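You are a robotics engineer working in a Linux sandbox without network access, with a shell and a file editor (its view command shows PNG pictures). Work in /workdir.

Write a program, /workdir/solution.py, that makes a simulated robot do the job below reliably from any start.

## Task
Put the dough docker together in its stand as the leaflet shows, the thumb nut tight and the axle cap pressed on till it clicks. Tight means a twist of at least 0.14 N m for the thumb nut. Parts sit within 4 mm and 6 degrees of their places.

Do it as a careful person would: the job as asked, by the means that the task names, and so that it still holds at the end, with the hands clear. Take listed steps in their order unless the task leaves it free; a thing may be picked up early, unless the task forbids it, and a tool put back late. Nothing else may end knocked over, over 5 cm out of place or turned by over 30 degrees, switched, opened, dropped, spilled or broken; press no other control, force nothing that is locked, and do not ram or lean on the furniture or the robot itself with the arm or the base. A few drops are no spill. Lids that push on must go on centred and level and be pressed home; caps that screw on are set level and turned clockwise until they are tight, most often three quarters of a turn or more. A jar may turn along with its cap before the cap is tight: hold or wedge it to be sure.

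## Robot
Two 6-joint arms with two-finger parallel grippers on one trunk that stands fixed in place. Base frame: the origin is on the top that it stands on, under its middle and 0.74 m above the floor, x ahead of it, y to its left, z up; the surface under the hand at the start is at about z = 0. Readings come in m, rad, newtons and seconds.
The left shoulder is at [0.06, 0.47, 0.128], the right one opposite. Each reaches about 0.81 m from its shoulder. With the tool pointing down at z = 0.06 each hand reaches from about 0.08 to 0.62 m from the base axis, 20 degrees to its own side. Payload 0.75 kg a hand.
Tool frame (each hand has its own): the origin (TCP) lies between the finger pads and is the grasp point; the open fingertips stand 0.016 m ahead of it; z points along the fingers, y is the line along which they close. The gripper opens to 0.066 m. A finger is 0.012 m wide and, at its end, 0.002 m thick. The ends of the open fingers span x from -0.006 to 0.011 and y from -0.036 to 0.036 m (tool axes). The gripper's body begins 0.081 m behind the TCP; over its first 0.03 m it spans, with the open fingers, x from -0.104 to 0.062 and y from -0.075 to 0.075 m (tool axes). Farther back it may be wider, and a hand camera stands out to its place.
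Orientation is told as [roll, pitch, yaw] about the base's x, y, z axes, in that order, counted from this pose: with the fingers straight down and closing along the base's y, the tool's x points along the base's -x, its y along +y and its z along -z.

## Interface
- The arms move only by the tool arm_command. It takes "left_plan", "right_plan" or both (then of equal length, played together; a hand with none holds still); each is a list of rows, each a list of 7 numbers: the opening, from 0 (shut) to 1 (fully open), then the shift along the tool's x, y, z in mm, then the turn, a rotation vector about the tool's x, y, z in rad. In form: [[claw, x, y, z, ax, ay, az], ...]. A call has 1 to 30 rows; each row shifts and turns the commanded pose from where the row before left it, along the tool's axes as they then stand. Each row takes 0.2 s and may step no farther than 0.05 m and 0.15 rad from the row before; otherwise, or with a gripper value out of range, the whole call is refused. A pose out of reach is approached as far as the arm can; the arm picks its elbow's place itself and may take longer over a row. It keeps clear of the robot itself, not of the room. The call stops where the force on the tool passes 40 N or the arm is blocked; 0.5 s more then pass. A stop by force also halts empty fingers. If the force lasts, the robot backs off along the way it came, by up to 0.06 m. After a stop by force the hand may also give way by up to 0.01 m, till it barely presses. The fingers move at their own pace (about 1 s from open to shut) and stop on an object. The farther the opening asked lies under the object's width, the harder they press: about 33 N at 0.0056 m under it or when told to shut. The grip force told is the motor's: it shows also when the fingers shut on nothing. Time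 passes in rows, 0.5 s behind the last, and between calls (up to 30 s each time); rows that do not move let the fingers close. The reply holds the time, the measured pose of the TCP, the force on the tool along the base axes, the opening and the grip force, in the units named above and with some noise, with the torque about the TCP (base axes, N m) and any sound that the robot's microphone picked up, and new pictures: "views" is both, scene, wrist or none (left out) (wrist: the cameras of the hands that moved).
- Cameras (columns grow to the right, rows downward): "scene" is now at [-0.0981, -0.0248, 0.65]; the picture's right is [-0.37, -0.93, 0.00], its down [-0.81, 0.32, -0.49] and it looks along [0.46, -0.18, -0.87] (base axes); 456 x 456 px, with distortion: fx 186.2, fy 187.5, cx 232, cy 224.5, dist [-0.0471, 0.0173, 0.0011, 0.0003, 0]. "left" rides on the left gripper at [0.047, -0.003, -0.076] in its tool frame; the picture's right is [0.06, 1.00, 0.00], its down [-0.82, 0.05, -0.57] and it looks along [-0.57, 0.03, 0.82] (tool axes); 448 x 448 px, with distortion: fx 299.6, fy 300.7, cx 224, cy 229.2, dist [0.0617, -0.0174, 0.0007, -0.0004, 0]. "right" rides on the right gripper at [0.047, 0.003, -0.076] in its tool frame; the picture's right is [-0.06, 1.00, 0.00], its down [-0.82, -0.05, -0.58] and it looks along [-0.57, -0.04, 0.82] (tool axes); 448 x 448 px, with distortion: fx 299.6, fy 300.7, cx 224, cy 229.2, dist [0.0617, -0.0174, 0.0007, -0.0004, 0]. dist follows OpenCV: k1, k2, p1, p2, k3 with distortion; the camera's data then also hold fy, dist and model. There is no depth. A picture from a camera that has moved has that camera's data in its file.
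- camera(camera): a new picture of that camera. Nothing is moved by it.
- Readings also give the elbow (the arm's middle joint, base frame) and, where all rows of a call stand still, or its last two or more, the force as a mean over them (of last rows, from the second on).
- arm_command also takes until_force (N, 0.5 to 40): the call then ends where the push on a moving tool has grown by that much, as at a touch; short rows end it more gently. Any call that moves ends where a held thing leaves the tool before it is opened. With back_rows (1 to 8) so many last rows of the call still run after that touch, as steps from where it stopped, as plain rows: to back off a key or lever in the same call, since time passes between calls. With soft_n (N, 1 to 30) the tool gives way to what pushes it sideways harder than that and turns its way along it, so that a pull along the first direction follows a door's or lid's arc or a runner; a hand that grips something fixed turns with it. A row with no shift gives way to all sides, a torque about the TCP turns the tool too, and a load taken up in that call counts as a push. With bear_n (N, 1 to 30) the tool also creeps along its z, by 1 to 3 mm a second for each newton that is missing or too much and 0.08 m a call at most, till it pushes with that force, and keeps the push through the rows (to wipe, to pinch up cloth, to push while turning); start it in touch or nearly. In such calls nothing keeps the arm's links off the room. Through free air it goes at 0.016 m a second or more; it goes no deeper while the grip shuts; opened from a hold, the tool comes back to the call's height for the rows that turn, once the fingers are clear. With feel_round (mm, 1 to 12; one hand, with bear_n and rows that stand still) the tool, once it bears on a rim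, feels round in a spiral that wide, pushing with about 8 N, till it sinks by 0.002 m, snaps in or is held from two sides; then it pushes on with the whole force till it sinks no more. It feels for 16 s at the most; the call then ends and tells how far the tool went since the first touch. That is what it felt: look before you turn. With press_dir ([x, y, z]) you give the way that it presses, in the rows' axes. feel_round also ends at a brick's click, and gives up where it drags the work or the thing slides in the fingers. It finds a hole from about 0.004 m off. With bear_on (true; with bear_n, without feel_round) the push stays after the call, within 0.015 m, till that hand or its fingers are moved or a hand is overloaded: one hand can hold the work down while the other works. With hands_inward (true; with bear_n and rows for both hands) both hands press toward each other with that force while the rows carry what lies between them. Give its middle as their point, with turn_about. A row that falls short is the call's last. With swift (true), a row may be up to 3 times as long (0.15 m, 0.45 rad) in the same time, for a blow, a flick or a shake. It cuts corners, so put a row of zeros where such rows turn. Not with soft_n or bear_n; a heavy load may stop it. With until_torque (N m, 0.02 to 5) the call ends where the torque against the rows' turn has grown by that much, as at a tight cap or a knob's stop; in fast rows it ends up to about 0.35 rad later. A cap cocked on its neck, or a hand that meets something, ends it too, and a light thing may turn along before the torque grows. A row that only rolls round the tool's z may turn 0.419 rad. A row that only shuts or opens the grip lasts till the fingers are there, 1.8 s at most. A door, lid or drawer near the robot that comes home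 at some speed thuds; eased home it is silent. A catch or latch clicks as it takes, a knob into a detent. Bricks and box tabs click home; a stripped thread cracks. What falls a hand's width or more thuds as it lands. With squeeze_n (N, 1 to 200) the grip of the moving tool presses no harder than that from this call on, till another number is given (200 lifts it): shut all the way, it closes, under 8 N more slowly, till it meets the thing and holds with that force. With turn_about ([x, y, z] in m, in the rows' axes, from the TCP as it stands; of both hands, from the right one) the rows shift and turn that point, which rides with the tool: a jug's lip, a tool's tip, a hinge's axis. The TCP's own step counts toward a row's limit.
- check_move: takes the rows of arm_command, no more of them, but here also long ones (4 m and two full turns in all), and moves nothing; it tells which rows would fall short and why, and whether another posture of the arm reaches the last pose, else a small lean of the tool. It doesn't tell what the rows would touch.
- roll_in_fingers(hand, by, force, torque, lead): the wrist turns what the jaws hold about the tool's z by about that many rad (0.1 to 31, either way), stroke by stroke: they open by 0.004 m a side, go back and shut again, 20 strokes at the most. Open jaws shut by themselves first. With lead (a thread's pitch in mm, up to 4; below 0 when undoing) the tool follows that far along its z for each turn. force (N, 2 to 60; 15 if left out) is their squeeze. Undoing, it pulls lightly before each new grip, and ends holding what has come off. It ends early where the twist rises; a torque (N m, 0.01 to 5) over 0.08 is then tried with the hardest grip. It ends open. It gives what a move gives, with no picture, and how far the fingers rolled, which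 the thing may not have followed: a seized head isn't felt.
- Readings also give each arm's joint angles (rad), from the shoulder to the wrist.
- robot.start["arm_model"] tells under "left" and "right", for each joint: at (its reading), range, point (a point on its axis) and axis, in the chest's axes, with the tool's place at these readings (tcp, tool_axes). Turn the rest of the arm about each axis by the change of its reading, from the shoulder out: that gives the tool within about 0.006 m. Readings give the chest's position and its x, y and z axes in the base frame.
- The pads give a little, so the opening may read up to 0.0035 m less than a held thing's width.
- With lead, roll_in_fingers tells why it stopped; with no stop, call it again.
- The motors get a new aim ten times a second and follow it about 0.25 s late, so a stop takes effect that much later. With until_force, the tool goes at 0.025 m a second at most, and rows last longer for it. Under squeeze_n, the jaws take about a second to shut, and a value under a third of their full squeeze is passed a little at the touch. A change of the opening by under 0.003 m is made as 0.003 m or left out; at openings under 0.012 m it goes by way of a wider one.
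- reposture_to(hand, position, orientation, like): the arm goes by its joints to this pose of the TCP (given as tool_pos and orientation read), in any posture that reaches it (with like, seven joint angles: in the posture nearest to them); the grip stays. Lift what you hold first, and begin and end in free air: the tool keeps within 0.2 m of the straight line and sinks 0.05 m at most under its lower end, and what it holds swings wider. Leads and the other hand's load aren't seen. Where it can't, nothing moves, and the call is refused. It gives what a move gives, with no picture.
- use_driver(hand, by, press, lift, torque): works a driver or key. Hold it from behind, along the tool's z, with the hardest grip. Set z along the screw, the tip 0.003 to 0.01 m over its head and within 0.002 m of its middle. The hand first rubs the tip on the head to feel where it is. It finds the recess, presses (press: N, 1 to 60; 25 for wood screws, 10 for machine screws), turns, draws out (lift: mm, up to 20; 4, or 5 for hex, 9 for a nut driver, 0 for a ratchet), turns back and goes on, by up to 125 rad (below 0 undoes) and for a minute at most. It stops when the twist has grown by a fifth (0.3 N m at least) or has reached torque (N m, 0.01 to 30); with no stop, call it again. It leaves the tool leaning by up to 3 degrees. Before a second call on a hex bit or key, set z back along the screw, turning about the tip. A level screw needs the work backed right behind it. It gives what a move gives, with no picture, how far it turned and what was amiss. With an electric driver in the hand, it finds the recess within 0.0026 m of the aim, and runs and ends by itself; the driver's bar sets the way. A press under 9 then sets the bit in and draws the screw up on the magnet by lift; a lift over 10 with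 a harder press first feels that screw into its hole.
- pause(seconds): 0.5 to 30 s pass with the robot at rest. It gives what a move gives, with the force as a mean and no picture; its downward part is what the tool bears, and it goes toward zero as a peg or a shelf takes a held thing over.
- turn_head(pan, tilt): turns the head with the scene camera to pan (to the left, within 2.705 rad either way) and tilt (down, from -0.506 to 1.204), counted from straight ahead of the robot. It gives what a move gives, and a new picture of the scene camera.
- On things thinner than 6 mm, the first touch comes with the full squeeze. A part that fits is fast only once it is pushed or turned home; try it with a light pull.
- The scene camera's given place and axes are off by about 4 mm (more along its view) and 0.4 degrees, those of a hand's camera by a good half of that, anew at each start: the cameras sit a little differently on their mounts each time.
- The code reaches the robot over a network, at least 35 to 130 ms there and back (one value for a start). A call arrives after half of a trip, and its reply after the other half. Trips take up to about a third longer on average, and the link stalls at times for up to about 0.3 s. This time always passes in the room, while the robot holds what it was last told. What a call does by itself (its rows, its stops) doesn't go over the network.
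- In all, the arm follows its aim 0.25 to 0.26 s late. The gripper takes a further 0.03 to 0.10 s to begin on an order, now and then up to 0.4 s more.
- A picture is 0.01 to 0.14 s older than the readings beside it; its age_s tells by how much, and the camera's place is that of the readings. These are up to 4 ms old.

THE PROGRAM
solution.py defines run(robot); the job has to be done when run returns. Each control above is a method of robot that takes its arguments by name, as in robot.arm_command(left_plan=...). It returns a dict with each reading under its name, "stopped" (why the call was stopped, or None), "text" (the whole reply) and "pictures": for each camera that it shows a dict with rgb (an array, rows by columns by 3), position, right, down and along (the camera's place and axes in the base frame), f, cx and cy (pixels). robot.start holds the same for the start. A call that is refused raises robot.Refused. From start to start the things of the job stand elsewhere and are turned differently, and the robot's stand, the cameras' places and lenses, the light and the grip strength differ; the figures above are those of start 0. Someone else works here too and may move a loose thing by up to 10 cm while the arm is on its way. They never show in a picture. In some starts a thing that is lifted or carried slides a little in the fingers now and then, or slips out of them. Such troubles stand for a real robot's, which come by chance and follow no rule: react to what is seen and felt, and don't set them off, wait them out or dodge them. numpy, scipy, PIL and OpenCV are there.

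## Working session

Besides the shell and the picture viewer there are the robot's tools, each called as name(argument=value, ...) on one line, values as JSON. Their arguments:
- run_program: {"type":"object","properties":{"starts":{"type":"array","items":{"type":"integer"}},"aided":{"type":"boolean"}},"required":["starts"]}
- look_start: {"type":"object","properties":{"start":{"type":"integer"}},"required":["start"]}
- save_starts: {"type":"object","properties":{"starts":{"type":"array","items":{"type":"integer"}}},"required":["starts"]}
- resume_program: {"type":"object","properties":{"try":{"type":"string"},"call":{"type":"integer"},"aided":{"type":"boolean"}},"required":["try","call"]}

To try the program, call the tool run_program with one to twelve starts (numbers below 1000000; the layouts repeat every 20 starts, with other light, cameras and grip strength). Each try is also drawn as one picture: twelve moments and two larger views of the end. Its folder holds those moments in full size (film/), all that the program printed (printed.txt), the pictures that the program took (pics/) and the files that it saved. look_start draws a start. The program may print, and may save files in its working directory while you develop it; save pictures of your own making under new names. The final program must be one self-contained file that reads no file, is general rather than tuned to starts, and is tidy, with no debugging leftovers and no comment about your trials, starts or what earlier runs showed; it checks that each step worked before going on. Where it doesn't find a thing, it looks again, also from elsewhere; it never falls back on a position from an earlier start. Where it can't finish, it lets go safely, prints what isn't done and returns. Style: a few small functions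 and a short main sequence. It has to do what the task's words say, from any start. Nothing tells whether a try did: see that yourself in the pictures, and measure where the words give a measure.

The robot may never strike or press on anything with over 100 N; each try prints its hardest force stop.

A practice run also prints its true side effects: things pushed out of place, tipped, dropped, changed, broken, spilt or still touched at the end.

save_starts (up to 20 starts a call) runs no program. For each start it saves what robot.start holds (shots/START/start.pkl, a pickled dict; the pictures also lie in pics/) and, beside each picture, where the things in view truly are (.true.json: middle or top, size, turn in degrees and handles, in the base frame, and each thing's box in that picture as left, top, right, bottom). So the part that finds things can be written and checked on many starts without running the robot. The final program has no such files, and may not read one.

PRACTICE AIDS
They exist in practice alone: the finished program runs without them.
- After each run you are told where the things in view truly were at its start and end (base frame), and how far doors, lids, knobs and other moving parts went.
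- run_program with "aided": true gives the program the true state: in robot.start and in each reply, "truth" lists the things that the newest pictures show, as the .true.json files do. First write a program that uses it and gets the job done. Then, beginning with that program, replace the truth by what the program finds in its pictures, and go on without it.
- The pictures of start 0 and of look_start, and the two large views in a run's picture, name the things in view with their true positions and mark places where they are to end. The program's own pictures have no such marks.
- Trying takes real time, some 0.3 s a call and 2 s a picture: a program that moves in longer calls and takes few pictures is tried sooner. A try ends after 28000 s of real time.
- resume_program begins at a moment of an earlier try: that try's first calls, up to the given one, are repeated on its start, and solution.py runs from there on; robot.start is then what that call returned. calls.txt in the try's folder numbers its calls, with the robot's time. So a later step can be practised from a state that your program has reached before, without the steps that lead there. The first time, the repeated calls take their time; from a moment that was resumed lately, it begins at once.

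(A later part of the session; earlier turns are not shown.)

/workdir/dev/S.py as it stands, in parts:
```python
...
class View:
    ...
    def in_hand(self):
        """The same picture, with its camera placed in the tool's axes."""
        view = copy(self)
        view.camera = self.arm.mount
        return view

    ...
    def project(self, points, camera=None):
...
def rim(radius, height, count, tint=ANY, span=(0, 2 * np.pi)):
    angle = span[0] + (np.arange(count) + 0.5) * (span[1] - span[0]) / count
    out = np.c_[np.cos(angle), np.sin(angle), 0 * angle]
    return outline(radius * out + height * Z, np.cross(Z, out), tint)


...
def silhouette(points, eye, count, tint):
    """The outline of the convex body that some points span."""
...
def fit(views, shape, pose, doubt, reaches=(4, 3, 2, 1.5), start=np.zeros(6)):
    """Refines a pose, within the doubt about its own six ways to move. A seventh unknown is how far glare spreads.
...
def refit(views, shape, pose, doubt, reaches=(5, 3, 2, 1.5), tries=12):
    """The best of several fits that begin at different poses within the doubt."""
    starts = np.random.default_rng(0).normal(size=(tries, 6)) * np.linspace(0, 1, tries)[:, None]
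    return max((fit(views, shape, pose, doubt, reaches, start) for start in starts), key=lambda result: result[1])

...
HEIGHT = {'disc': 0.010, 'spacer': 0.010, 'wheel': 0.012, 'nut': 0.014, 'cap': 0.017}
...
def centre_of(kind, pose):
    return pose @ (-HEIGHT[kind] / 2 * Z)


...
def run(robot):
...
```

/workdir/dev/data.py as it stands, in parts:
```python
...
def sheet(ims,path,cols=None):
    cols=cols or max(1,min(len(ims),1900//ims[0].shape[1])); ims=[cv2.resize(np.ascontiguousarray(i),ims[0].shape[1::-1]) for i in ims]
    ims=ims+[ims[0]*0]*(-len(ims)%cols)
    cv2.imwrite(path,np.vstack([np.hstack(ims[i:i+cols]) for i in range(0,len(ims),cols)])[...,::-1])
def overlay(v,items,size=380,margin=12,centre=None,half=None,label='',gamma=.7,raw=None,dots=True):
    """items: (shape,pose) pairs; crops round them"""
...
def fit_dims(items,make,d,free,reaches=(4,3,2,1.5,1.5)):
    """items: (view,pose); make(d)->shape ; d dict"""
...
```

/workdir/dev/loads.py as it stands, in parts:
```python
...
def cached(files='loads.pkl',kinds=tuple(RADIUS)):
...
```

View /workdir/tmp/o.png

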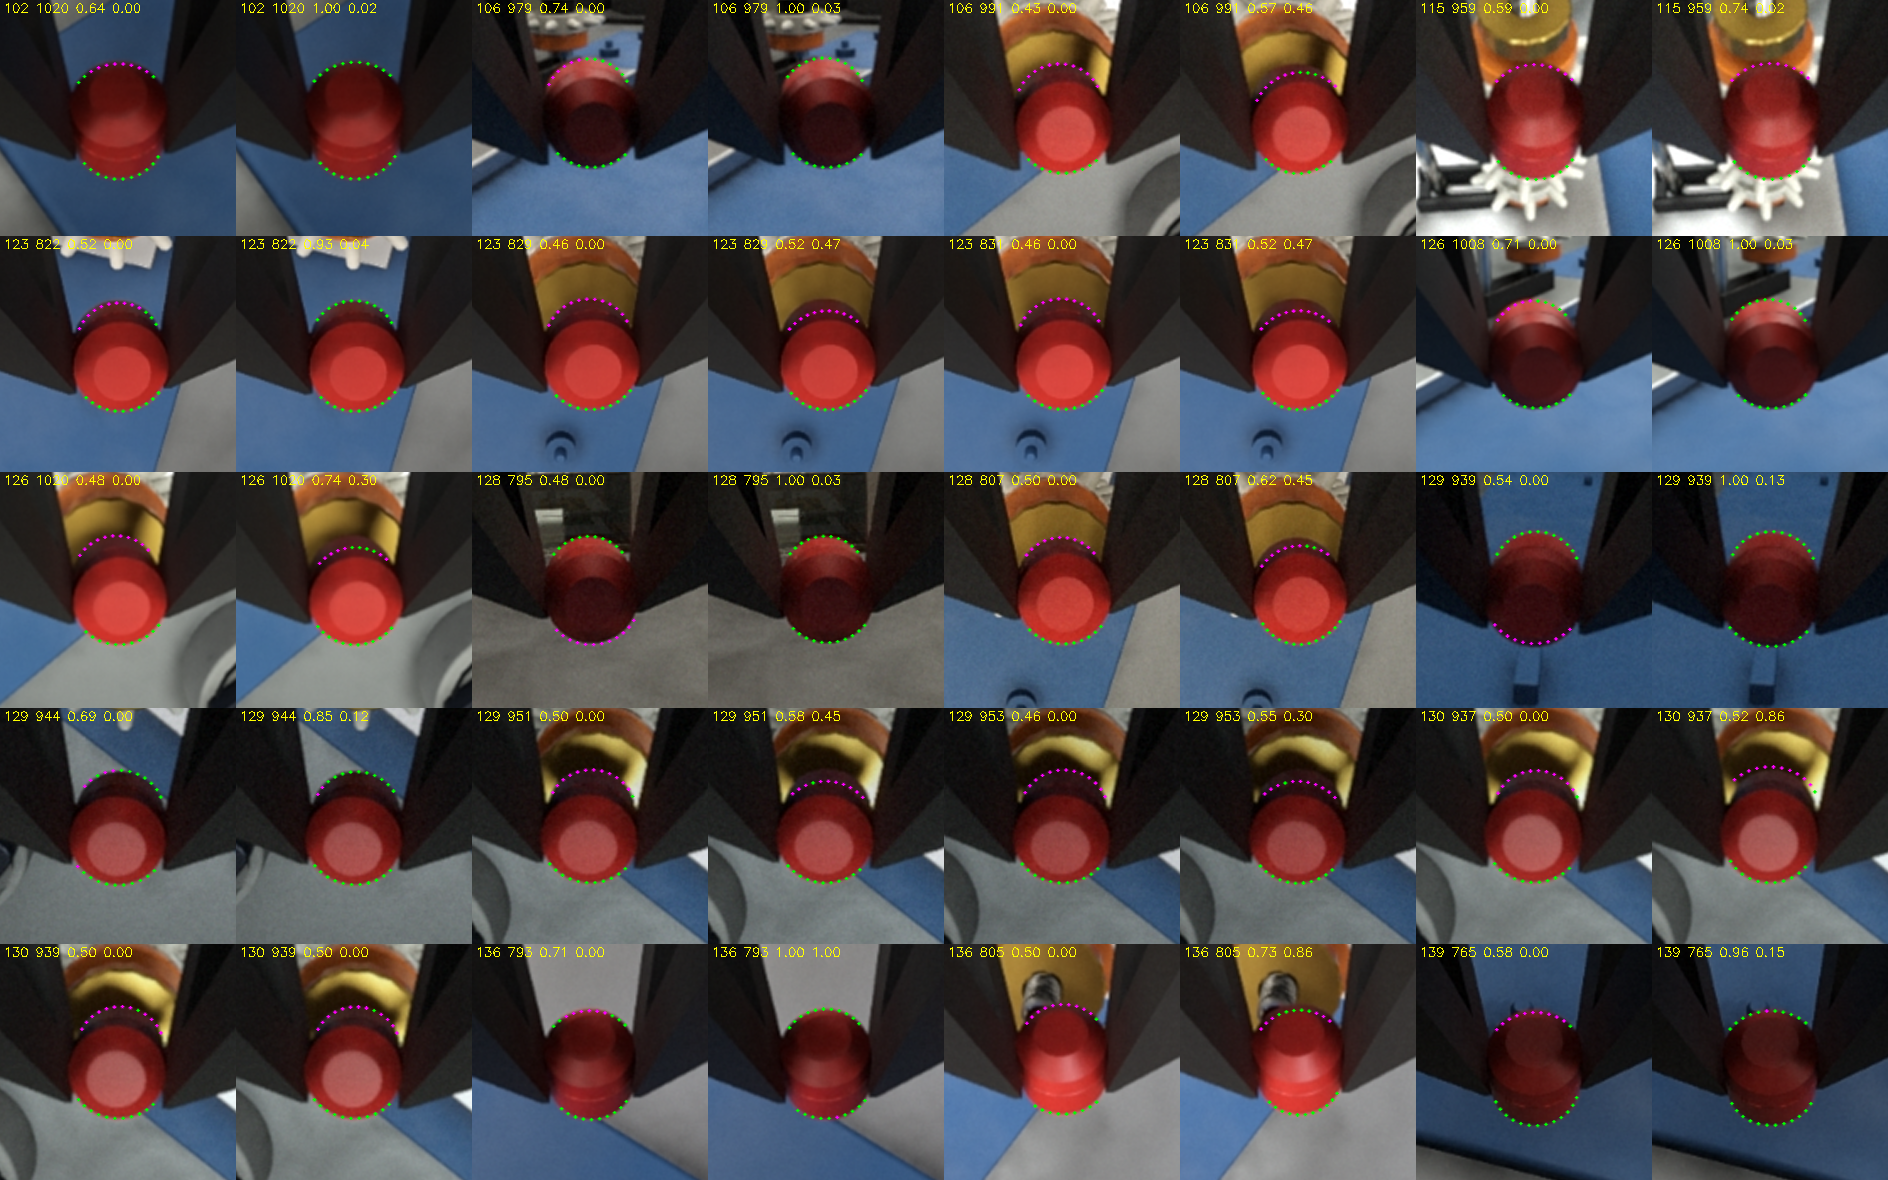

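```bash
cd /workdir && cat > tmp/c5.py <<'E'
import sys,time,io,contextlib; sys.path.insert(0,'/workdir/dev')
from loads import *
S.desc=desc
C=cached('loads*.pkl',('cap',))
def make(d):
    radius,height=d['r'],HEIGHT['cap']
    points=np.vstack([rim(r,z,36)[:,:3] for r,z in ((d['top'],0),(radius,-d['dome']),(radius,d['foot']-height))])
    return lambda eye: np.vstack([silhouette(points,eye,40,[-.4,.9,0]),rim(d['top'],0,16)])
items=[(V[-1].in_hand(),a) for run,i,k,V,a,b,t in C if i not in (805,) and not (run[-3:]=='136' and i<810)]
d=dict(r=.0088,top=.0048,dome=.0036,foot=.0005)
for it in range(4):
    items=[(v,refit([v],make(d),p,[.001,.001,.0005,.03,.03,0],(4,2,1.5,1),4)[0]) for v,p in items]
    d=fit_dims(items,make,d,['top','dome'],(3,2,1.5))
ims=[]
for v,p in items[::max(1,len(items)//24)][:24]:
    r=fit([v],make(d),p,[.001,.001,.0005,.015,.015,0],(2,1.5,1))
    ims.append(overlay(v,[(make(d),r[0])],236,centre=v.project(centre_of('cap',p)),half=50,label='%.2f'%r[1],gamma=.8))
sheet(ims,'tmp/o.png',8)
E
python3 tmp/c5.py
```

```text
{'top': 4.96, 'dome': 3.59} good 0.8
{'top': 4.98, 'dome': 3.59} good 0.83
{'top': 4.99, 'dome': 3.59} good 0.83
{'top': 5.0, 'dome': 3.59} good 0.83
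```

View /workdir/tmp/o.png

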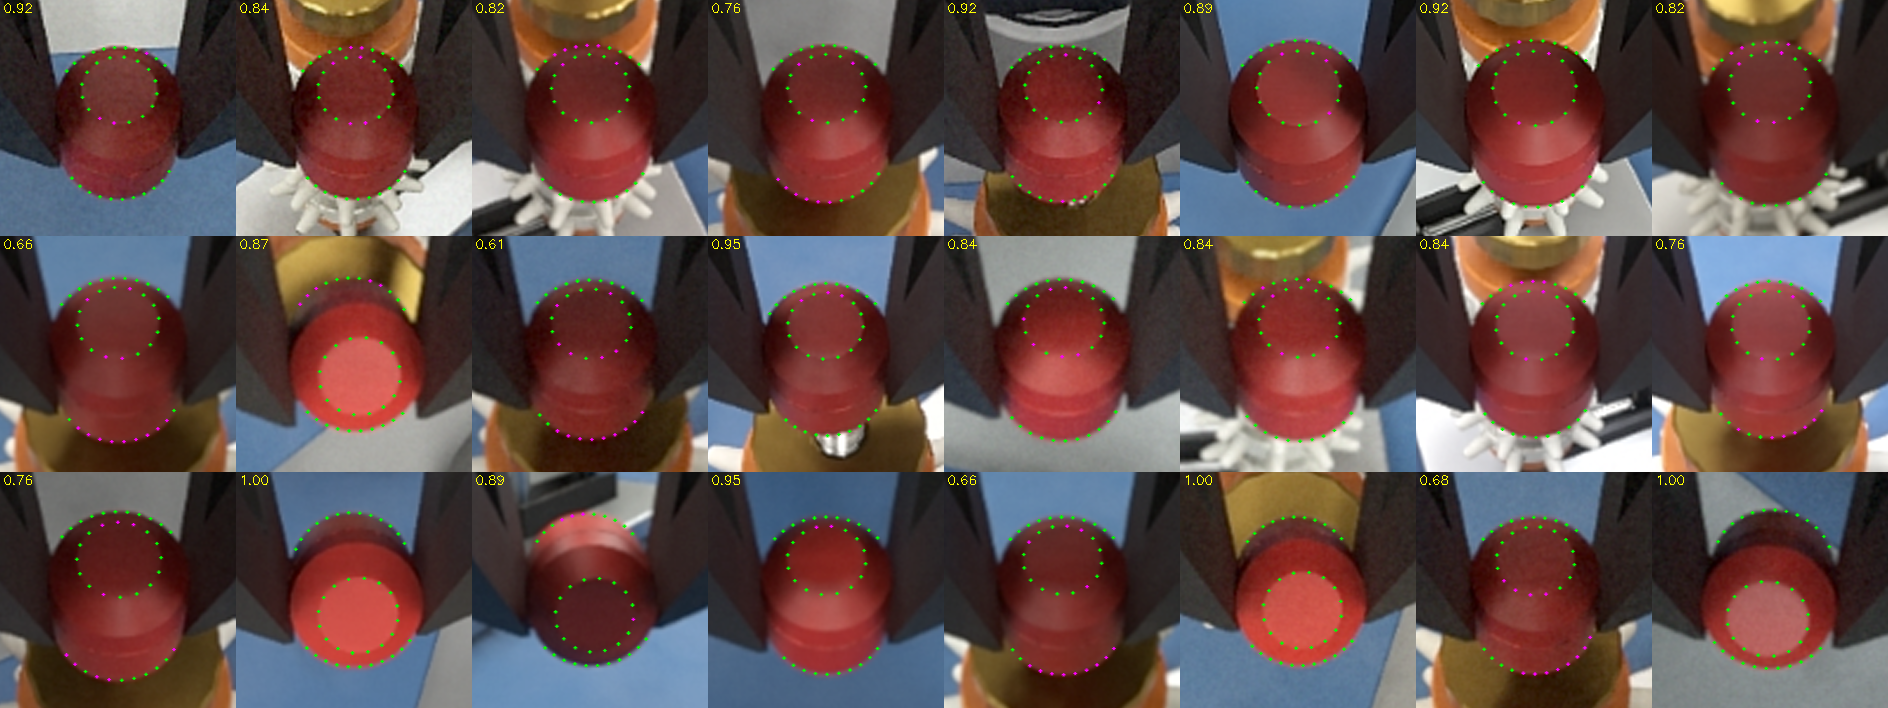

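```bash
cd /workdir && ls src dev tmp | head -120 && wc -l src/*.py && cat src/d_parts.py && cat tmp/c5.py
```

```text
dev:
L.py
S.py
aim.py
crop.py
data.py
e1.py
e10.py
e11.py
e12.py
e2.py
e3.py
e4.py
e5.py
e6.py
e7.py
e8.py
e9.py
final.sh
full.py
kin.py
lib0.py
lib1.py
loads.py
log.py
mk.sh
mont.py
names.py
state.py
sub.py
sum.sh
trace.py
vis.py
vis2.py

src:
a_base.py
b_arm.py
c_view.py
d_parts.py
e_calib.py
f_room.py
g_job.py
h_frame.py
i_hands.py
j_axle.py
k_main.py

tmp:
S_old.py
a.png
a.py
a1.py
a2.py
a3.py
a4.py
a5.py
a6.py
a7.py
a8.py
a9.py
aim.py
aim2.py
aim3.py
all.png
b.png
b.py
b1.py
b2.py
b3.py
b4.py
b5.py
b6.py
b7.py
b8.py
b9.py
bd.py
bef.txt
c1.py
c2.py
c3.py
c4.py
c5.py
c66.py
c70.py
cal.pkl
cal.py
cal2.pkl
cap.py
dims.py
ed.py
ed1.py
ed2.py
ed3.py
f62.py
fing.pkl
fing.py
fing2.py
fingfit.pkl
fr.pkl
fr.py
fr2.py
fs.py
jam.py
kfit.py
kfit2.py
kfit3.py
lag.py
lag2.py
lf.py
loads.pkl
loads_029_start102.pkl
loads_029_start106.pkl
loads_029_start111.pkl
loads_029_start115.pkl
loads_029_start117.pkl
loads_029_start118.pkl
loads_030_start120.pkl
loads_030_start123.pkl
loads_030_start126.pkl
   97 src/a_base.py
  185 src/b_arm.py
  188 src/c_view.py
  298 src/d_parts.py
  119 src/e_calib.py
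   74 src/f_room.py
  229 src/g_job.py
  127 src/h_frame.py
  181 src/i_hands.py
  291 src/j_axle.py
   59 src/k_main.py
 1848 total

# ---------------------------------------------------------------- the parts and how to find them

HOLE = 0.0046
RADIUS = {'disc': 0.0179, 'spacer': 0.0107, 'wheel': 0.019, 'nut': 0.0148, 'cap': 0.0088}
HEIGHT = {'disc': 0.010, 'spacer': 0.010, 'wheel': 0.012, 'nut': 0.014, 'cap': 0.017}
PIN_REACH, PEG_SEAT = 0.0285, 0.020


def likeness(kind, colours):
    """How much these colours look like a kind of thing, from 0 to 1."""
    r, g, b = np.moveaxis(colours, -1, 0)
    total = r + g + b + 15
    red, yellow, blue = (r - g) / total, (g - b) / total, (b - r) / total
    if kind == 'board':
        return ramp(blue, 0.08, 0.16)
    if kind == 'disc':
        return ramp(red, 0.07, 0.14) * ramp(yellow, 0.05, 0.11)
    if kind == 'nut':
        return ramp(red, 0.2, 0.14) * ramp(yellow, 0.06, 0.12)
    if kind == 'cap':
        return ramp(red, 0.15, 0.28) * ramp(yellow, 0.12, 0.07)
    return ramp(np.abs(blue), 0.18, 0.1) * (ramp(total, 350, 250) if kind == 'spacer' else ramp(total, 250, 480))


def from_above(view, height, middle, reach, step=0.002):
    """The points of a level square, their colours in a picture and which of them it shows."""
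    points = grid(reach, step) + [*middle[:2], height]
    points = points.reshape(-1, round(len(points) ** 0.5), 3)
    return points, view.colour(points), view.shows(points)


def spots(view, kind, height, middle, reach):
    """Places where a patch of this kind's colour and size stands out, the clearest first."""
    points, colours, shown = from_above(view, height, middle, reach + 0.04)
    like, distance = likeness(kind, colours) * shown, norm(grid(0.04, 0.002)).reshape(41, 41)
    outer = (PIN_REACH if kind == 'wheel' else RADIUS[kind]) + 0.003

    def mean(low, high):
        kernel = np.float32((distance >= low) & (distance <= high))
        part = cv2.filter2D(np.float32(shown), -1, kernel / kernel.sum())
        return cv2.filter2D(like, -1, kernel / kernel.sum()) / np.maximum(part, 0.6)

    score = mean(0 if kind == 'cap' else HOLE + 0.001, RADIUS[kind]) - mean(outer, outer + 0.007)
    peaks = (score > 0.35) & (score == cv2.dilate(score, np.ones((13, 13)))) & shown
    peaks &= np.abs(points - middle)[..., :2].max(-1) < reach
    return points[peaks][np.argsort(-score[peaks])]


def ring(kind):
    """The shape of a ring, with the origin in the middle of its top."""
    tint = ANY if kind == 'spacer' else -X
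    return lambda eye: np.vstack([rim(RADIUS[kind], 0, 40, tint), rim(HOLE, 0, 20, [0.8, 0.4, 0])])


def pins(eye):
    """The outline of a wheel's pins and of the rim between them; one pin lies along its x."""
    middle, out = -HEIGHT['wheel'] / 2 * Z, rim(1, 0, 10, span=(-0.1 * np.pi, 1.9 * np.pi))[:, :3]
    side = unit(np.cross(out, eye - middle))
    end = middle + PIN_REACH * out + 0.0015 * np.cross(side, out) * np.sign(PIN_REACH - out @ eye)[:, None]
    rows = [rim(RADIUS['wheel'], -0.0006, 10, DARKER)]
    for way in (1, -1):
        rows += [outline(middle + length * out + way * width * side, unit(way * out - 0.15 * side), DARKER)
                 for length, width in ((0.0215, 0.0029), (0.027, 0.0021))]
        rows.append(outline(end + 0.0006 * way * side, -side, DARKER))
    return np.vstack(rows)


def close_ring(kind):
    """The shape of a ring from near by: its rim, the bevel of its hole and what bounds the view through it."""
    outer = rim(RADIUS[kind] + 0.0001, 0, 40) if kind == 'disc' else rim(RADIUS[kind] - 0.0004, 0, 36, DARKER)

    def shape(eye):
        bore = rim(HOLE, -0.0006, 24)
        bore[bore[:, :2] @ eye[:2] < HOLE ** 2, 2] = 0.0006 - HEIGHT[kind]
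        return np.vstack([pins(eye) if kind == 'wheel' else outer, rim(0.0052, 0, 20, -DARKER), bore])
    return shape


def close_nut(eye):
    """The shape of the nut from near by, with the bevels of its rim and its hole."""
    def facing(radius, height, count, half, away=0):
        return rim(radius, height, count, ANY, heading(eye) + away + np.array([-half, half]))

    through = 0.8 * np.arccos(min(1.4 * norm(eye[:2]) / abs(eye[2]), 0.9))
    return np.vstack([rim(0.0149, -0.0006, 40), facing(0.0141, 0, 16, 1.2), facing(0.0051, 0, 12, 1.85, np.pi),
                      facing(0.0043, -0.0006, 8, through), facing(0.0043, -0.0127, 8, through, np.pi)])


def solid(kind):
    """The shape of a part that lies in any way."""
    radius, height = RADIUS[kind], HEIGHT[kind]
    profile = ((0.0048, 0), (radius, -0.0036), (radius, 0.0005 - height)) if kind == 'cap' else ((radius, 0), (radius, -height))
    points = np.vstack([rim(r, z, 36)[:, :3] for r, z in profile])

    def shape(eye):
        slope = unit(eye + height / 2 * Z)[2]
        if kind == 'cap':
            return np.vstack([silhouette(points, eye, 40, -REDDER)] + [rim(0.0044, -height, 16, DARKER)] * int(slope < -0.25))
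        face = [rim(HOLE, -height * (slope < 0), 16), rim(radius, -height * (slope < 0), 24)]
        return np.vstack([silhouette(points, eye, 40, ANY)] + face * int(abs(slope) > 0.25))
    return shape


def centre_of(kind, pose):
    return pose @ (-HEIGHT[kind] / 2 * Z)


def coloured(views, kind, pose):
    """How much the place of a part has its colour in the best of some pictures, from 0 to 1."""
    points = rim(0.003, -0.008, 16) if kind == 'cap' else rim((RADIUS[kind] + HOLE + 0.002) / 2, 0, 16)
    points = pose @ points[:, :3]
    return max(np.sum(likeness(kind, view.colour(points)) * view.shows(points)) / max(view.shows(points).sum(), 10) for view in views)


def with_pins(views, pose):
    """The pose of a wheel, turned so that its x lies along a pin."""
    angles, total = (np.arange(120) + 0.5) * np.pi / 60, 0
    points = pose @ np.array([rim(radius, -0.005, 120)[:, :3] for radius in (0.022, 0.0235, 0.025)])
    for view in views:
        white, shown = view.colour(points)[..., 0], view.shows(points)
        total += np.sum((white - white.mean()) * shown * np.exp(10j * angles)) / norm(view.camera.p - pose.p) ** 4
    return pose.nudged([0, 0, 0, 0, 0, np.angle(total) / 10])


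def patch_centre(views, kind, near):
    """The point near a place at which the patches of a kind's colour in some pictures meet."""
    size = RADIUS[kind]
    points = np.vstack([grid(0.03, 0.002) + [*near[:2], z] for z in np.arange(0.006, 0.05, 0.003)])
    score = -3 * norm(points - near)
    for view in views:
        across = swing(Z, unit(near - view.camera.p))
        for radius, weight in ((0.6 * size, 1), (1.9 * size, -0.7)):
            circle = rim(radius, 0, 12)[:, :3] @ across.T
            pixels = view.project(points)[:, None] + view.project(near + circle) - view.project(near[None])
            score = score + weight * likeness(kind, view.sample(view.image, pixels)).mean(1)
    weights = np.exp(8 * (score - score.max()))
    return weights @ points / weights.sum()


def part_in(views, kind, near):
    """The pose of a part that lies near a place, and the share of its outline that is seen (none if the colour is wrong)."""
    centre, shape, to_top = patch_centre(views, kind, near), solid(kind), Pose(HEIGHT[kind] / 2 * Z)
    slants = [(0, 0)] + [(yaw, tilt) for tilt in (0.55, 1.1, 1.57, 2.1, 2.6)[:5 if kind == 'cap' else 3]
                         for yaw in np.arange(8) * np.pi / 4] + [(0, np.pi)] * (kind == 'cap')
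    fits = []
    for _ in range(2):
        guesses = [Pose(centre, turn(yaw * Z) @ turn(tilt * Y)) @ to_top for yaw, tilt in slants] + [Pose(centre)]
        fits += [fit(views, shape, guess, [0.003] * 3 + [0.2, 0.2, 0], (7, 4, 3, 2, 1.5)) for guess in guesses]
        pose, share, count = max(fits, key=lambda result: result[2] + 60 * result[1])
        centre = centre_of(kind, pose)
    if pose.R[2, 2] < 0 and kind != 'cap':
        pose = pose.nudged([0, 0, -HEIGHT[kind], np.pi, 0, 0])
    level = fit(views, shape, Pose(centre_of(kind, pose)) @ to_top, [0.002] * 3 + [0] * 3)
    pose, share, count = level if pose.R[2, 2] > 0.96 and level[1] > share - 0.12 else (pose, share, count)
    return with_pins(views, pose) if kind == 'wheel' else pose, min(share, count / (40 * len(views))) * (coloured(views, kind, pose) > 0.5)


def rings_in(view, kind, height, middle, reach, most=8):
    """The tops of the level rings of a kind that a picture shows."""
    found = []
    for spot in spots(view, kind, height, middle, reach)[:most]:
        pose = search([view], ring(kind), Pose(spot), grid(0.009, 0.0008))
        pose, share, count = fit([view], ring(kind), pose, [0.005] * 3 + [0] * 3, (3, 2, 1.5))
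        if share > 0.6 and count > 30 and all(norm(pose.p - other) > 0.015 for other in found):
            found.append(pose.p)
    return found


# The frame's own z is its axle, from the middle of the bottom bar; the handle points along its -y.
BAR, HANDLE_HEIGHT, HANDLE_START, HANDLE_END, HANDLE_RADIUS = 0.048, 0.078, 0.068, 0.186, 0.012
HANDLE_MIDDLE = np.array([0, -(HANDLE_START + HANDLE_END) / 2, HANDLE_HEIGHT])
WIRE, COLLAR_TOP, TIP = 0.004, 0.018, 0.168
# The stand's origin lies in the middle of its plate's top; its post stands toward its -y.
PLATE, PLATE_TOP = np.array([0.0355, 0.1175, 0]), 0.024
SEAT = Pose([0, 0.075, WIRE])
REDDER = np.array([0.7, -0.35, -0.35])


def stack_top(kinds):
    return COLLAR_TOP + sum(HEIGHT[kind] for kind in kinds)


def on_handle(distance):
    return np.array([0, -distance, HANDLE_HEIGHT])


def handle(eye):
    rows = [rod(on_handle(HANDLE_START + 0.01), on_handle(HANDLE_END - 0.01), HANDLE_RADIUS - 0.0002, eye, 16, -REDDER)]
    for distance, way, radius in ((HANDLE_START, Y, 0.0085), (HANDLE_END, -Y, 0.009)):
        end = Pose(on_handle(distance), swing(Z, way))
        seen_from = end.inverse() @ eye
        outer = heading(seen_from) + np.pi * (seen_from[2] > 0)
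        arc = rim(radius, 0, 8, -REDDER, (outer - 1.1, outer + 1.1))
        rows.append(outline(end @ arc[:, :3], arc[:, 3:6] @ end.R.T * np.sign(seen_from[2]), -REDDER))
    return np.vstack(rows)


def frame_shape(eye, tint=(-0.7, 0, 0.7)):
    wires = ((0.025 * Z, (TIP - 0.005) * Z, 20), (-0.01 * Y, (0.006 - BAR) * Y, 6),
             (0.006 * Z - BAR * Y, on_handle(BAR) - 0.006 * Z, 10))
    return np.vstack([handle(eye)] + [rod(a, b, WIRE - 0.0003, eye, count, tint) for a, b, count in wires])


def upright_frame(eye):
    return frame_shape(eye, ANY)


def tip_shape(eye):
    """The end of the axle: a flat with a bevel round it."""
    away = heading(-eye)
    return np.vstack([rim(0.0032, 0, 24), rim(WIRE, -0.0008, 10, ANY, (away - 1.4, away + 1.4)), rod(-0.003 * Z, -0.02 * Z, WIRE, eye, 6)])


def on_top(kind):
    """The shape of the uppermost part on the axle."""
    return solid(kind) if kind == 'cap' else lambda eye: rim(RADIUS[kind] - 0.0002, 0, 40)


def tip_in(views, seat, tops, bare=True):
    """The tip of a seated frame's axle, and how clear it is.

    A bare tip is a plain flat with an edge all round. The kinds and heights of parts that may be uppermost help to find it.
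    """
    leans = (np.arange(-44, 45)[:, None, None] * X + np.arange(-13, 14)[:, None] * Y).reshape(-1, 3) @ seat.R.T * 0.00045
    rims = [on_edges(views, on_top(kind), seat @ Pose(height * Z), leans * height / TIP) for kind, height in tops]
    rims, guess = np.max(rims + [np.zeros(len(leans))], 0), seat @ (TIP * Z)
    if not bare:
        return guess + leans[np.argmax(rims)], rims.max()
    shifts = np.vstack([leans + z * Z for z in np.linspace(-0.003, 0.003, 7)])
    score, inside = 0, np.vstack([rim(0.0008, 0, 4), rim(0.0019, 0, 8)])[:, :3]
    for view in views:
        rows = tip_shape(view.camera.p - guess)
        points, moves = guess + rows[:, :3], (view.project(guess + shifts) - view.project(guess))[:, None]
        power = view.contrast(view.project(points) + moves, view.normals(points, rows[:, 3:6]), rows[:, 6:])
        slope = np.hypot(*(norm(view.sample(image, view.project(guess + inside) + moves)) for image in (view.across, view.down)))
        score = score + (np.tanh(power / 14).mean(1) - np.tanh(slope / 14).mean(1)) / len(views)
    support = np.tile(cv2.dilate(rims.reshape(89, 27), np.ones((9, 9))).ravel(), 7)
    best = np.argmax(score + 0.6 * support)
    tip_in.last = score[best], support[best], np.median(rims), np.max((score + 0.6 * support)[norm((shifts - shifts[best])[:, :2]) > 0.003])  # dbg
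    pose = fit(views, tip_shape, Pose(guess + shifts[best]), [0.0005, 0.0005, 0.0007, 0, 0, 0], (1.5, 1, 1))[0]
    return pose.p, score[best] + 0.6 * (support[best] - np.median(rims))


def stand_shape(eye):
    corners = PLATE * [[1, -1, 0], [1, 1, 0], [-1, 1, 0], [-1, -1, 0]]
    rows = [edge(0.95 * a + 0.05 * b, 0.05 * a + 0.95 * b, 16, -X) for a, b in zip(corners, corners[1:])]
    for side in (1, -1):
        x, y = 0.0104 * side, 0.0508 + 0.0347 * side
        wall, stop = 0.0138 * ((eye[0] - x) * side < 0), 0.0074 * ((eye[1] - y) * side < 0)
        rows.append(edge([x, 0.0508 - 0.029 * side, wall], [x, 0.0508 + 0.029 * side, wall], 10, -DARKER))
        rows.append(edge([0.004 * side, y, stop], [-0.004 * side, y, stop], 6, -DARKER))
    post = np.array([[x, y, 0] for x in (0.0186, -0.0186) for y in (-0.1025, -0.0895)])
    angles = wrap(np.array([heading(corner - eye) for corner in post]) - heading(post.mean(0) - eye))
    rows += [edge(corner + 0.01 * Z, corner + 0.085 * Z, 12) for corner in post[[np.argmin(angles), np.argmax(angles)]]]
    return np.vstack(rows)


def oblong_in(view, kind, height, middle, reach, size):
    """A level pose, its y along the length, for the patch of a kind's colour that is nearest a size."""
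    points, colours, shown = from_above(view, height, middle, reach)
    mask = cv2.morphologyEx(np.uint8(likeness(kind, colours) * shown > 0.5), cv2.MORPH_OPEN, np.ones((5, 5)))
    count, labels = cv2.connectedComponents(mask)
    boxes = [cv2.minAreaRect(np.float32(points[labels == i][:, :2])) for i in range(1, count)]
    boxes = [box for box in boxes if np.all(np.abs(np.sort(box[1]) - size) < 0.012 + 0.1 * np.array(size))]
    if not boxes:
        return None
    centre, sides, angle = min(boxes, key=lambda box: norm(np.sort(box[1]) - size))
    return Pose([*centre, height], turn(np.radians(angle + 90 * (sides[0] > sides[1])) * Z))


def best_fit(views, shape, guesses, doubt, reach=0.008):
    """The guess that fits best once it is refined, and the share of its outline that is seen."""
    fits = [fit(views, shape, search(views, shape, guess, grid(reach, 0.002)), doubt, (6, 4, 3, 2, 1.5)) for guess in guesses]
    pose, share, count = max(fits, key=lambda result: result[1] * min(result[2], 60), default=(None, 0, 0))
    return pose, share * (count > 40)


def stand_in(views, board):
    guesses = [oblong_in(view, 'wheel', PLATE_TOP, board.p, 0.32, (0.072, 0.22)) for view in views]
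    guesses = [guess.nudged([0, 0, 0, 0, 0, way]) for guess in guesses if guess for way in (0, np.pi)]
    pose, share = best_fit(views, stand_shape, guesses[:6], [0.004, 0.004, 0.0005, 0, 0, 0.04], 0.016)
    return pose if share > 0.55 else None


def frame_in(views, board):
    """The frame as it lies on the board, flat or propped up on something."""
    middle = Pose(-HANDLE_MIDDLE)
    guesses = [oblong_in(view, 'cap', BOARD_TOP + HANDLE_RADIUS, board.p, 0.32, (0.024, 0.118)) for view in views]
    guesses = [guess.nudged([0, 0, 0, 0, 0, way]).nudged([0, 0, 0, 0, face, 0]) @ middle
               for guess in guesses if guess for way in (0, np.pi) for face in (np.pi / 2, -np.pi / 2)]
    pose, share = best_fit(views, frame_shape, guesses[:8], [0.0002, 0.004, 0.004, 0.04, 0.002, 0.002])
    if share < 0.6 and guesses:
        fits = [refit(views, upright_frame, guess, [0.006, 0.005, 0.005, 0.05, 0.2, 0.08], (9, 6, 4, 3, 2, 1.5)) for guess in guesses[:4]]
        pose, share, _ = max(fits + [(pose, share + 0.15, 0)], key=lambda result: result[1])
        share -= 0.15
    return pose if share > 0.45 else None

import sys,time,io,contextlib; sys.path.insert(0,'/workdir/dev')
from loads import *
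S.desc=desc
C=cached('loads*.pkl',('cap',))
def make(d):
    radius,height=d['r'],HEIGHT['cap']
    points=np.vstack([rim(r,z,36)[:,:3] for r,z in ((d['top'],0),(radius,-d['dome']),(radius,d['foot']-height))])
    return lambda eye: np.vstack([silhouette(points,eye,40,[-.4,.9,0]),rim(d['top'],0,16)])
items=[(V[-1].in_hand(),a) for run,i,k,V,a,b,t in C if i not in (805,) and not (run[-3:]=='136' and i<810)]
d=dict(r=.0088,top=.0048,dome=.0036,foot=.0005)
for it in range(4):
    items=[(v,refit([v],make(d),p,[.001,.001,.0005,.03,.03,0],(4,2,1.5,1),4)[0]) for v,p in items]
    d=fit_dims(items,make,d,['top','dome'],(3,2,1.5))
ims=[]
for v,p in items[::max(1,len(items)//24)][:24]:
    r=fit([v],make(d),p,[.001,.001,.0005,.015,.015,0],(2,1.5,1))
    ims.append(overlay(v,[(make(d),r[0])],236,centre=v.project(centre_of('cap',p)),half=50,label='%.2f'%r[1],gamma=.8))
sheet(ims,'tmp/o.png',8)
```

```bash
cd /workdir && cat src/i_hands.py && cat tmp/c3.py && cat dev/loads.py
```

```text
# ---------------------------------------------------------------- taking parts and setting them down

HOLD = {'disc': (0.003, 0, 0.01), 'spacer': (0.003, 0, 0.01), 'wheel': (0.0002, 0, 0.0065), 'nut': (0.002, 0, 0.0125), 'cap': (0.003, 0, 0.013)}
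RING_LEAN = 0.48  # the hand's camera then looks straight down through the hole
FOUR_PINS = 0.053  # the gap is less than this unless each finger bears on two pins of a wheel
LEANS = (0.0, 0.25, RING_LEAN, 0.8)  # a part that is held so can be brought onto the axle, if the arm reaches


def leaning(yaw, lean=0.0):
    """Axes of a tool that points down and toward a heading, its camera uppermost."""
    return turn(yaw * Z) @ turn((np.pi - lean) * Y) @ turn(np.pi * Z)


def fingertips(gap):
    return np.array([[x, side * (gap / 2 + 0.002), z] for x, z in ((-0.002, 0.0168), (0.009, 0.0174)) for side in (1, -1)])


def above_ground(bench, points):
    return np.min(points[:, 2] - BOARD_TOP * on_board(bench.board, points, 0.005))


def strain(q):
    """How awkward a posture is: near the joints' ends, stretched or with a straight wrist."""
    margins = np.r_[q - JOINT_LOW, JOINT_HIGH - q + [0, 0, 0.25, 0, 0, 0], q[2] - 0.4, abs(q[4]) - 0.2]
    return np.sum(np.clip(0.5 - margins, 0, None) ** 2) + 0.02 * q[3] ** 2


def best_way(bench, arm, options, gap, without=None):
    """Of some lists of poses, each with a cost, the one that the arm goes through best (or None) with its whole cost."""
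    things, best = bench.obstacles(arm, without), (np.inf, None)
    for cost, poses in sorted(options, key=lambda option: option[0]):
        q = arm.joints(poses[0]) if cost < best[0] else None
        path = None if q is None else arm.chain(q, poses[1:], 0.03)
        if path is not None and np.all(([q] + path < JOINT_HIGH - 0.04) & ([q] + path > JOINT_LOW + 0.04)):
            room = min(clearance(arm, q, things, gap) for q in [q] + path)
            cost += max(strain(q) for q in [q] + path) + 0.02 * norm(q - arm.q) + 30 * max(0.025 - room, 0) + 200 * max(0.008 - room, 0)
            best = (cost, poses) if room > 0.002 and cost < best[0] else best
    return best


def opening(kind):
    return 0.065 if kind == 'wheel' else 2 * RADIUS[kind] + 0.012


def on_peg(kind, pose):
    return pose.R[2, 2] > 0.99 and pose.p[2] - HEIGHT[kind] > BOARD_TOP + 0.005


def grasps(bench, arm, kind, pose):
    """The ways to come down on a part and take it by its rim, each with a cost."""
    centre, hold = centre_of(kind, pose), np.array(HOLD[kind])
    axes = pose.R if kind == 'wheel' else swing(Z, pose.R[:, 2]) @ turn(heading(pose.R[:, 2]) * Z)
    yaws = np.arange(0, 2 * np.pi - 0.01, np.pi / (5 if kind == 'wheel' else 10))
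    for yaw, lean in product(yaws, LEANS + tuple(np.arange(0.95, 6.1, 0.15))):
        R = axes @ leaning(yaw, lean)
        cost = 0.8 * abs(lean - RING_LEAN * on_peg(kind, pose)) if lean in arm.leans else 3 + abs(wrap(lean))
        for aside in (0, 0.003, -0.003)[:3 if kind == 'cap' else 1]:
            if R[2, 2] < -0.6 and abs(R[2, 1]) < 0.3:
                tool = Pose(centre, R) @ Pose(aside * X - hold)
                tool = tool + max(0.0015 - above_ground(bench, tool @ fingertips(opening(kind))), 0) * Z
                if (tool.inverse() @ centre)[2] < 0.0155:
                    yield cost + 2 * abs(R[2, 1]) + 170 * abs(aside), [tool + 0.05 * Z, tool]


def best_grasp(bench, kind, pose, slant=0 * Z):
    """The cost, the arm and the way of the best grasp of a part, with the tool turned out of true by a slant."""
    ways, askew = [], Pose(centre_of(kind, pose) + HEIGHT[kind] / 2 * Z)
    for arm in bench.arms:
        options = list(grasps(bench, arm, kind, turned_about(centre_of(kind, pose), slant, pose)))
        if kind == 'cap':  # it is about as tall as wide, so that at need it can be taken askew
            options += [(cost + 7, poses) for cost, poses in grasps(bench, arm, kind, askew)]
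        cost, way = best_way(bench, arm, options, opening(kind), pose)
        ways.append((cost + 5 * norm(pose.p - arm.shoulder), arm, way))
    return min(ways, key=lambda option: option[0])


def measure_load(arm, views):
    """Finds how the part lies in the fingers, where it may have slid or tipped. Gives its axis in the tool's axes."""
    kind, held = arm.load
    views, shape = [view.in_hand() for view in views], {'cap': solid(kind), 'nut': close_nut}.get(kind) or close_ring(kind)
    spin, centre = 0.05 * (kind == 'wheel'), centre_of(kind, held)
    near = fit(views, shape, held, [0.001, 0.001, 0.0005, 0.015, 0.015, spin], (4, 2, 1.5, 1))
    guesses = [turned_about(centre, angle * Y, held) for angle in np.linspace(-1.05, 1.05, 15)]
    far = max((refit(views, shape, guess, [0.0015] * 3 + [0.06, 0.06, spin], (8, 4, 2, 1.5, 1), 6) for guess in guesses), key=lambda result: result[1])
    arm.load = kind, (far if far[1] > near[1] + (0.2 if kind == 'spacer' else 0.12) else near)[0]
    print('  load', desc(held.inverse() @ arm.load[1]), 'share %.2f %.2f' % (near[1], far[1]))  # dbg
    measure_load.last = near, far  # dbg
    return arm.load[1].R[:, 2]


def choose(bench, kind):
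    """The pose of a part to take, with the arm and the way. Parts that are off their pegs come first."""
    poses = [pose for other, pose in bench.loose if other == kind]
    poses.sort(key=lambda pose: on_peg(kind, pose) + norm(pose.p - bench.by_reach(pose.p)[0].shoulder))
    for slant, pose in product(sorted(grid(0.3, 0.1), key=norm), poses):
        _, arm, way = best_grasp(bench, kind, pose, slant)
        if way:
            return pose, arm, way
    bench.forget(pose)
    bench.snags = []
    raise Failed(f'there is no room to take the {kind}')


def pick(bench, kind):
    """Takes a part that lies about. Gives the arm that holds it."""
    (pose, arm, way), gap = choose(bench, kind), opening(kind)
    arm.grip(gap)
    bench.travel(arm, way[0])
    view = arm.look()
    bench.forget(pose)
    seen, share, _ = fit([view], solid(kind), pose, [0.001, 0.001, 0.0005, 0, 0, 0])
    print(' pick', kind, arm.name, 'lean %.2f' % np.arccos(-way[1].R[:, 2] @ pose.R[:, 2] * .9999), 'seen %.2f colour %.2f' % (share, coloured([view], kind, seen)), ((seen.p - pose.p) * 1000).round(1))  # dbg
    if share + 0.3 * coloured([view], kind, seen) < 0.55 or norm(seen.p - pose.p) > 0.003:
        raise Failed(f'the {kind} is not where it was')
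    goal = way[1] + (seen.p - pose.p) * [1, 1, 0]
    hold = goal.inverse() @ centre_of(kind, seen)
    arm.ease(goal + 0.012 * Z, hold, -0.008 * Z)
    arm.creep(goal, hold, arm.way)
    if arm.pose().p[2] > goal.p[2] + 0.0015:
        arm.creep(goal, hold, arm.way)
    print('  off', ((arm.pose() @ hold - goal @ hold) * 1000).round(1))  # dbg
    if arm.pose().p[2] < goal.p[2] + 0.004:
        arm.grip(0)
    least = FOUR_PINS if kind == 'wheel' and bench.round < 2 else 1.6 * RADIUS[kind]
    most = gap - (0.005 if kind == 'cap' else 0.009)
    print('  gap', arm.gap)  # dbg
    if not least < arm.gap < most:
        bench.snags += list(arm.pose() @ fingertips(arm.gap)) * (arm.gap > most)
        raise Failed(f'the fingers have missed the {kind}')
    held = arm.pose().inverse() @ seen
    arm.load = kind, held + -centre_of(kind, held)[1] * Y
    arm.move(arm.pose() + 0.012 * Z, 0.004)
    arm.move(arm.pose() + 0.04 * Z)
    return arm


def free_spots(bench, things):
    """A few places on the board with room round them."""
    def room(spot):
        return np.min(norm((things[:, :3] - spot)[:, :2]) - things[:, 3] + np.maximum(things[:, 2] - 0.06, 0) / 2)

    found = []
    for spot in sorted(bench.board @ (grid(1, 0.2, 0.08 * X, 0.24 * Y) + 0.04 * X), key=room, reverse=True):
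        if not found or room(spot) > 0.04 and min(norm(spot - other) for other in found) > 0.07:
            found.append(spot)
    return found[:5]


def settings(bench, arm, spot):
    """The ways to set the held part down on a spot, on an end or (the cap alone) on its side, each with a cost."""
    kind, held = arm.load
    body = held @ np.vstack([rim(PIN_REACH if kind == 'wheel' else RADIUS[kind], z, 24)[:, :3] for z in (0, -HEIGHT[kind])])
    leans = np.arange(-0.9, 0.7, 0.02)
    tilts = np.arccos(np.clip([leaning(0, lean)[2] @ held.R[:, 2] for lean in leans], -1, 1))
    for rest, yaw in product([0, np.pi] + [np.pi / 2] * (kind == 'cap'), np.arange(12) * np.pi / 6):
        miss = np.abs(tilts - rest)
        tool = Pose(spot, leaning(yaw, leans[np.argmin(miss)])) @ Pose(-centre_of(kind, held))
        tool = tool + (0.0008 - above_ground(bench, tool @ np.vstack([body, fingertips(arm.gap)]))) * Z
        if miss.min() < (0.8 if kind == 'cap' else 0.95):
            yield 3 * miss.min() + 10 * max(miss.min() - 0.3, 0) + np.sin(rest), [tool + 0.04 * Z, tool]


def put_down(bench, arm):
    """Sets the held part on the board so that it can be taken again as well as may be."""
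    (kind, held), least, way = arm.load, np.inf, None
    options = [best_way(bench, arm, [option], arm.gap + 0.012)
               for spot in free_spots(bench, bench.obstacles(arm)) for option in settings(bench, arm, spot)]
    for cost, poses in sorted(options, key=lambda option: option[0])[:40]:
        cost += min(best_grasp(bench, kind, poses[1] @ held)[0], 20) if poses else 0
        least, way = (cost, poses) if cost < least else (least, way)
    if not way:
        raise Failed(f'there is no room to set the {kind} down')
    print(' put down', kind, desc(way[1] @ held))  # dbg
    bench.travel(arm, way[0])
    arm.ease(way[1] + 0.008 * Z, held.p, -0.008 * Z)
    arm.creep(way[1], held.p, arm.way)
    arm.release()
    arm.move(arm.pose() + 0.04 * Z, 0.01)
    bench.last_seen = way[1].p
import sys,time,io,contextlib; sys.path.insert(0,'/workdir/dev')
from loads import *
S.desc=desc
C=cached('loads_*.pkl',('cap',)); ims=[]
for run,i,kind,V,a,bb,t in C:
    arm=V[0].arm; arm.load=kind,a
    with contextlib.redirect_stdout(io.StringIO()): tp=measure_load(arm,V)
    n,f=measure_load.last
    if f[1]>n[1]+.1 or n[1]<.6:
        v=V[-1].in_hand(); c=v.project(centre_of(kind,a))
        ims+=[overlay(v,[(solid(kind),r[0])],236,centre=c,half=70,label='%s %d %.2f %.2f'%(run[-3:],i,r[1],norm(r[0].R[:,2]-a.R[:,2])),gamma=1) for r in (n,f)]
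print(len(C),len(ims)/2)
sheet(ims[:40],'tmp/o.png',8)
from data import *
NAME={'wheel': 'pin wheel', 'disc': 'end disc', 'nut': 'thumb nut', 'cap': 'axle cap','spacer':'spacer'}
def load_cases(runs):
    """(run, call, kind, views, before, after, true tilt)"""
    out=[]
    for run in runs:
        log,b,n=bench_at(run,'frame'); arms={'left':b.left,'right':b.right}
        V={v.i:v for v in views_of(log,arms,n)}
        for i,(nm,k,r) in enumerate(log):
            for hand,kind,before,after in r.get('loads',[]):
                v=V[i]; two=i-2 in V and norm(V[i-2].tool.p-v.tool.p)>.06 and norm(V[i-2].tool.p-v.tool.p)<.11 and v.tool.p[2]>.19
                c=v.tool@centre_of(kind,unflat(after))
                T=[t for t in r.get('truth',[]) if t['name']==NAME[kind] and norm(np.array(t['centre'])-c)<.014]
                ex=np.diff(T[0]['foot_top_z'])[0] if T else np.nan
                D=2*(PIN_REACH if kind=='wheel' else RADIUS[kind]); H=HEIGHT[kind]
                tilt=np.arcsin(min(ex/np.hypot(D,H),1))-np.arctan2(H,D)
                out.append((run,i,kind,[V[i-2],v] if two else [v],unflat(before),unflat(after),tilt))
    return out
def cached(files='loads.pkl',kinds=tuple(RADIUS)):
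    class A: pass
    out=[]
    for r,i,k,VV,a,b,t in (c for f in sorted(glob.glob('/workdir/tmp/'+files)) for c in pickle.load(open(f,'rb')) if c[2] in kinds):
        V=[]
        for pic,gap,mount,tool,free in VV:
            v=View(pic); v.arm=A(); v.arm.mount=unflat(mount); v.gap,v.tool,v.free,v.raw=gap,unflat(tool),free,pic['rgb']; v.camera=v.arm.mount; V.append(v)
        out.append((r,i,k,V,unflat(a),unflat(b),t))
    return out
```

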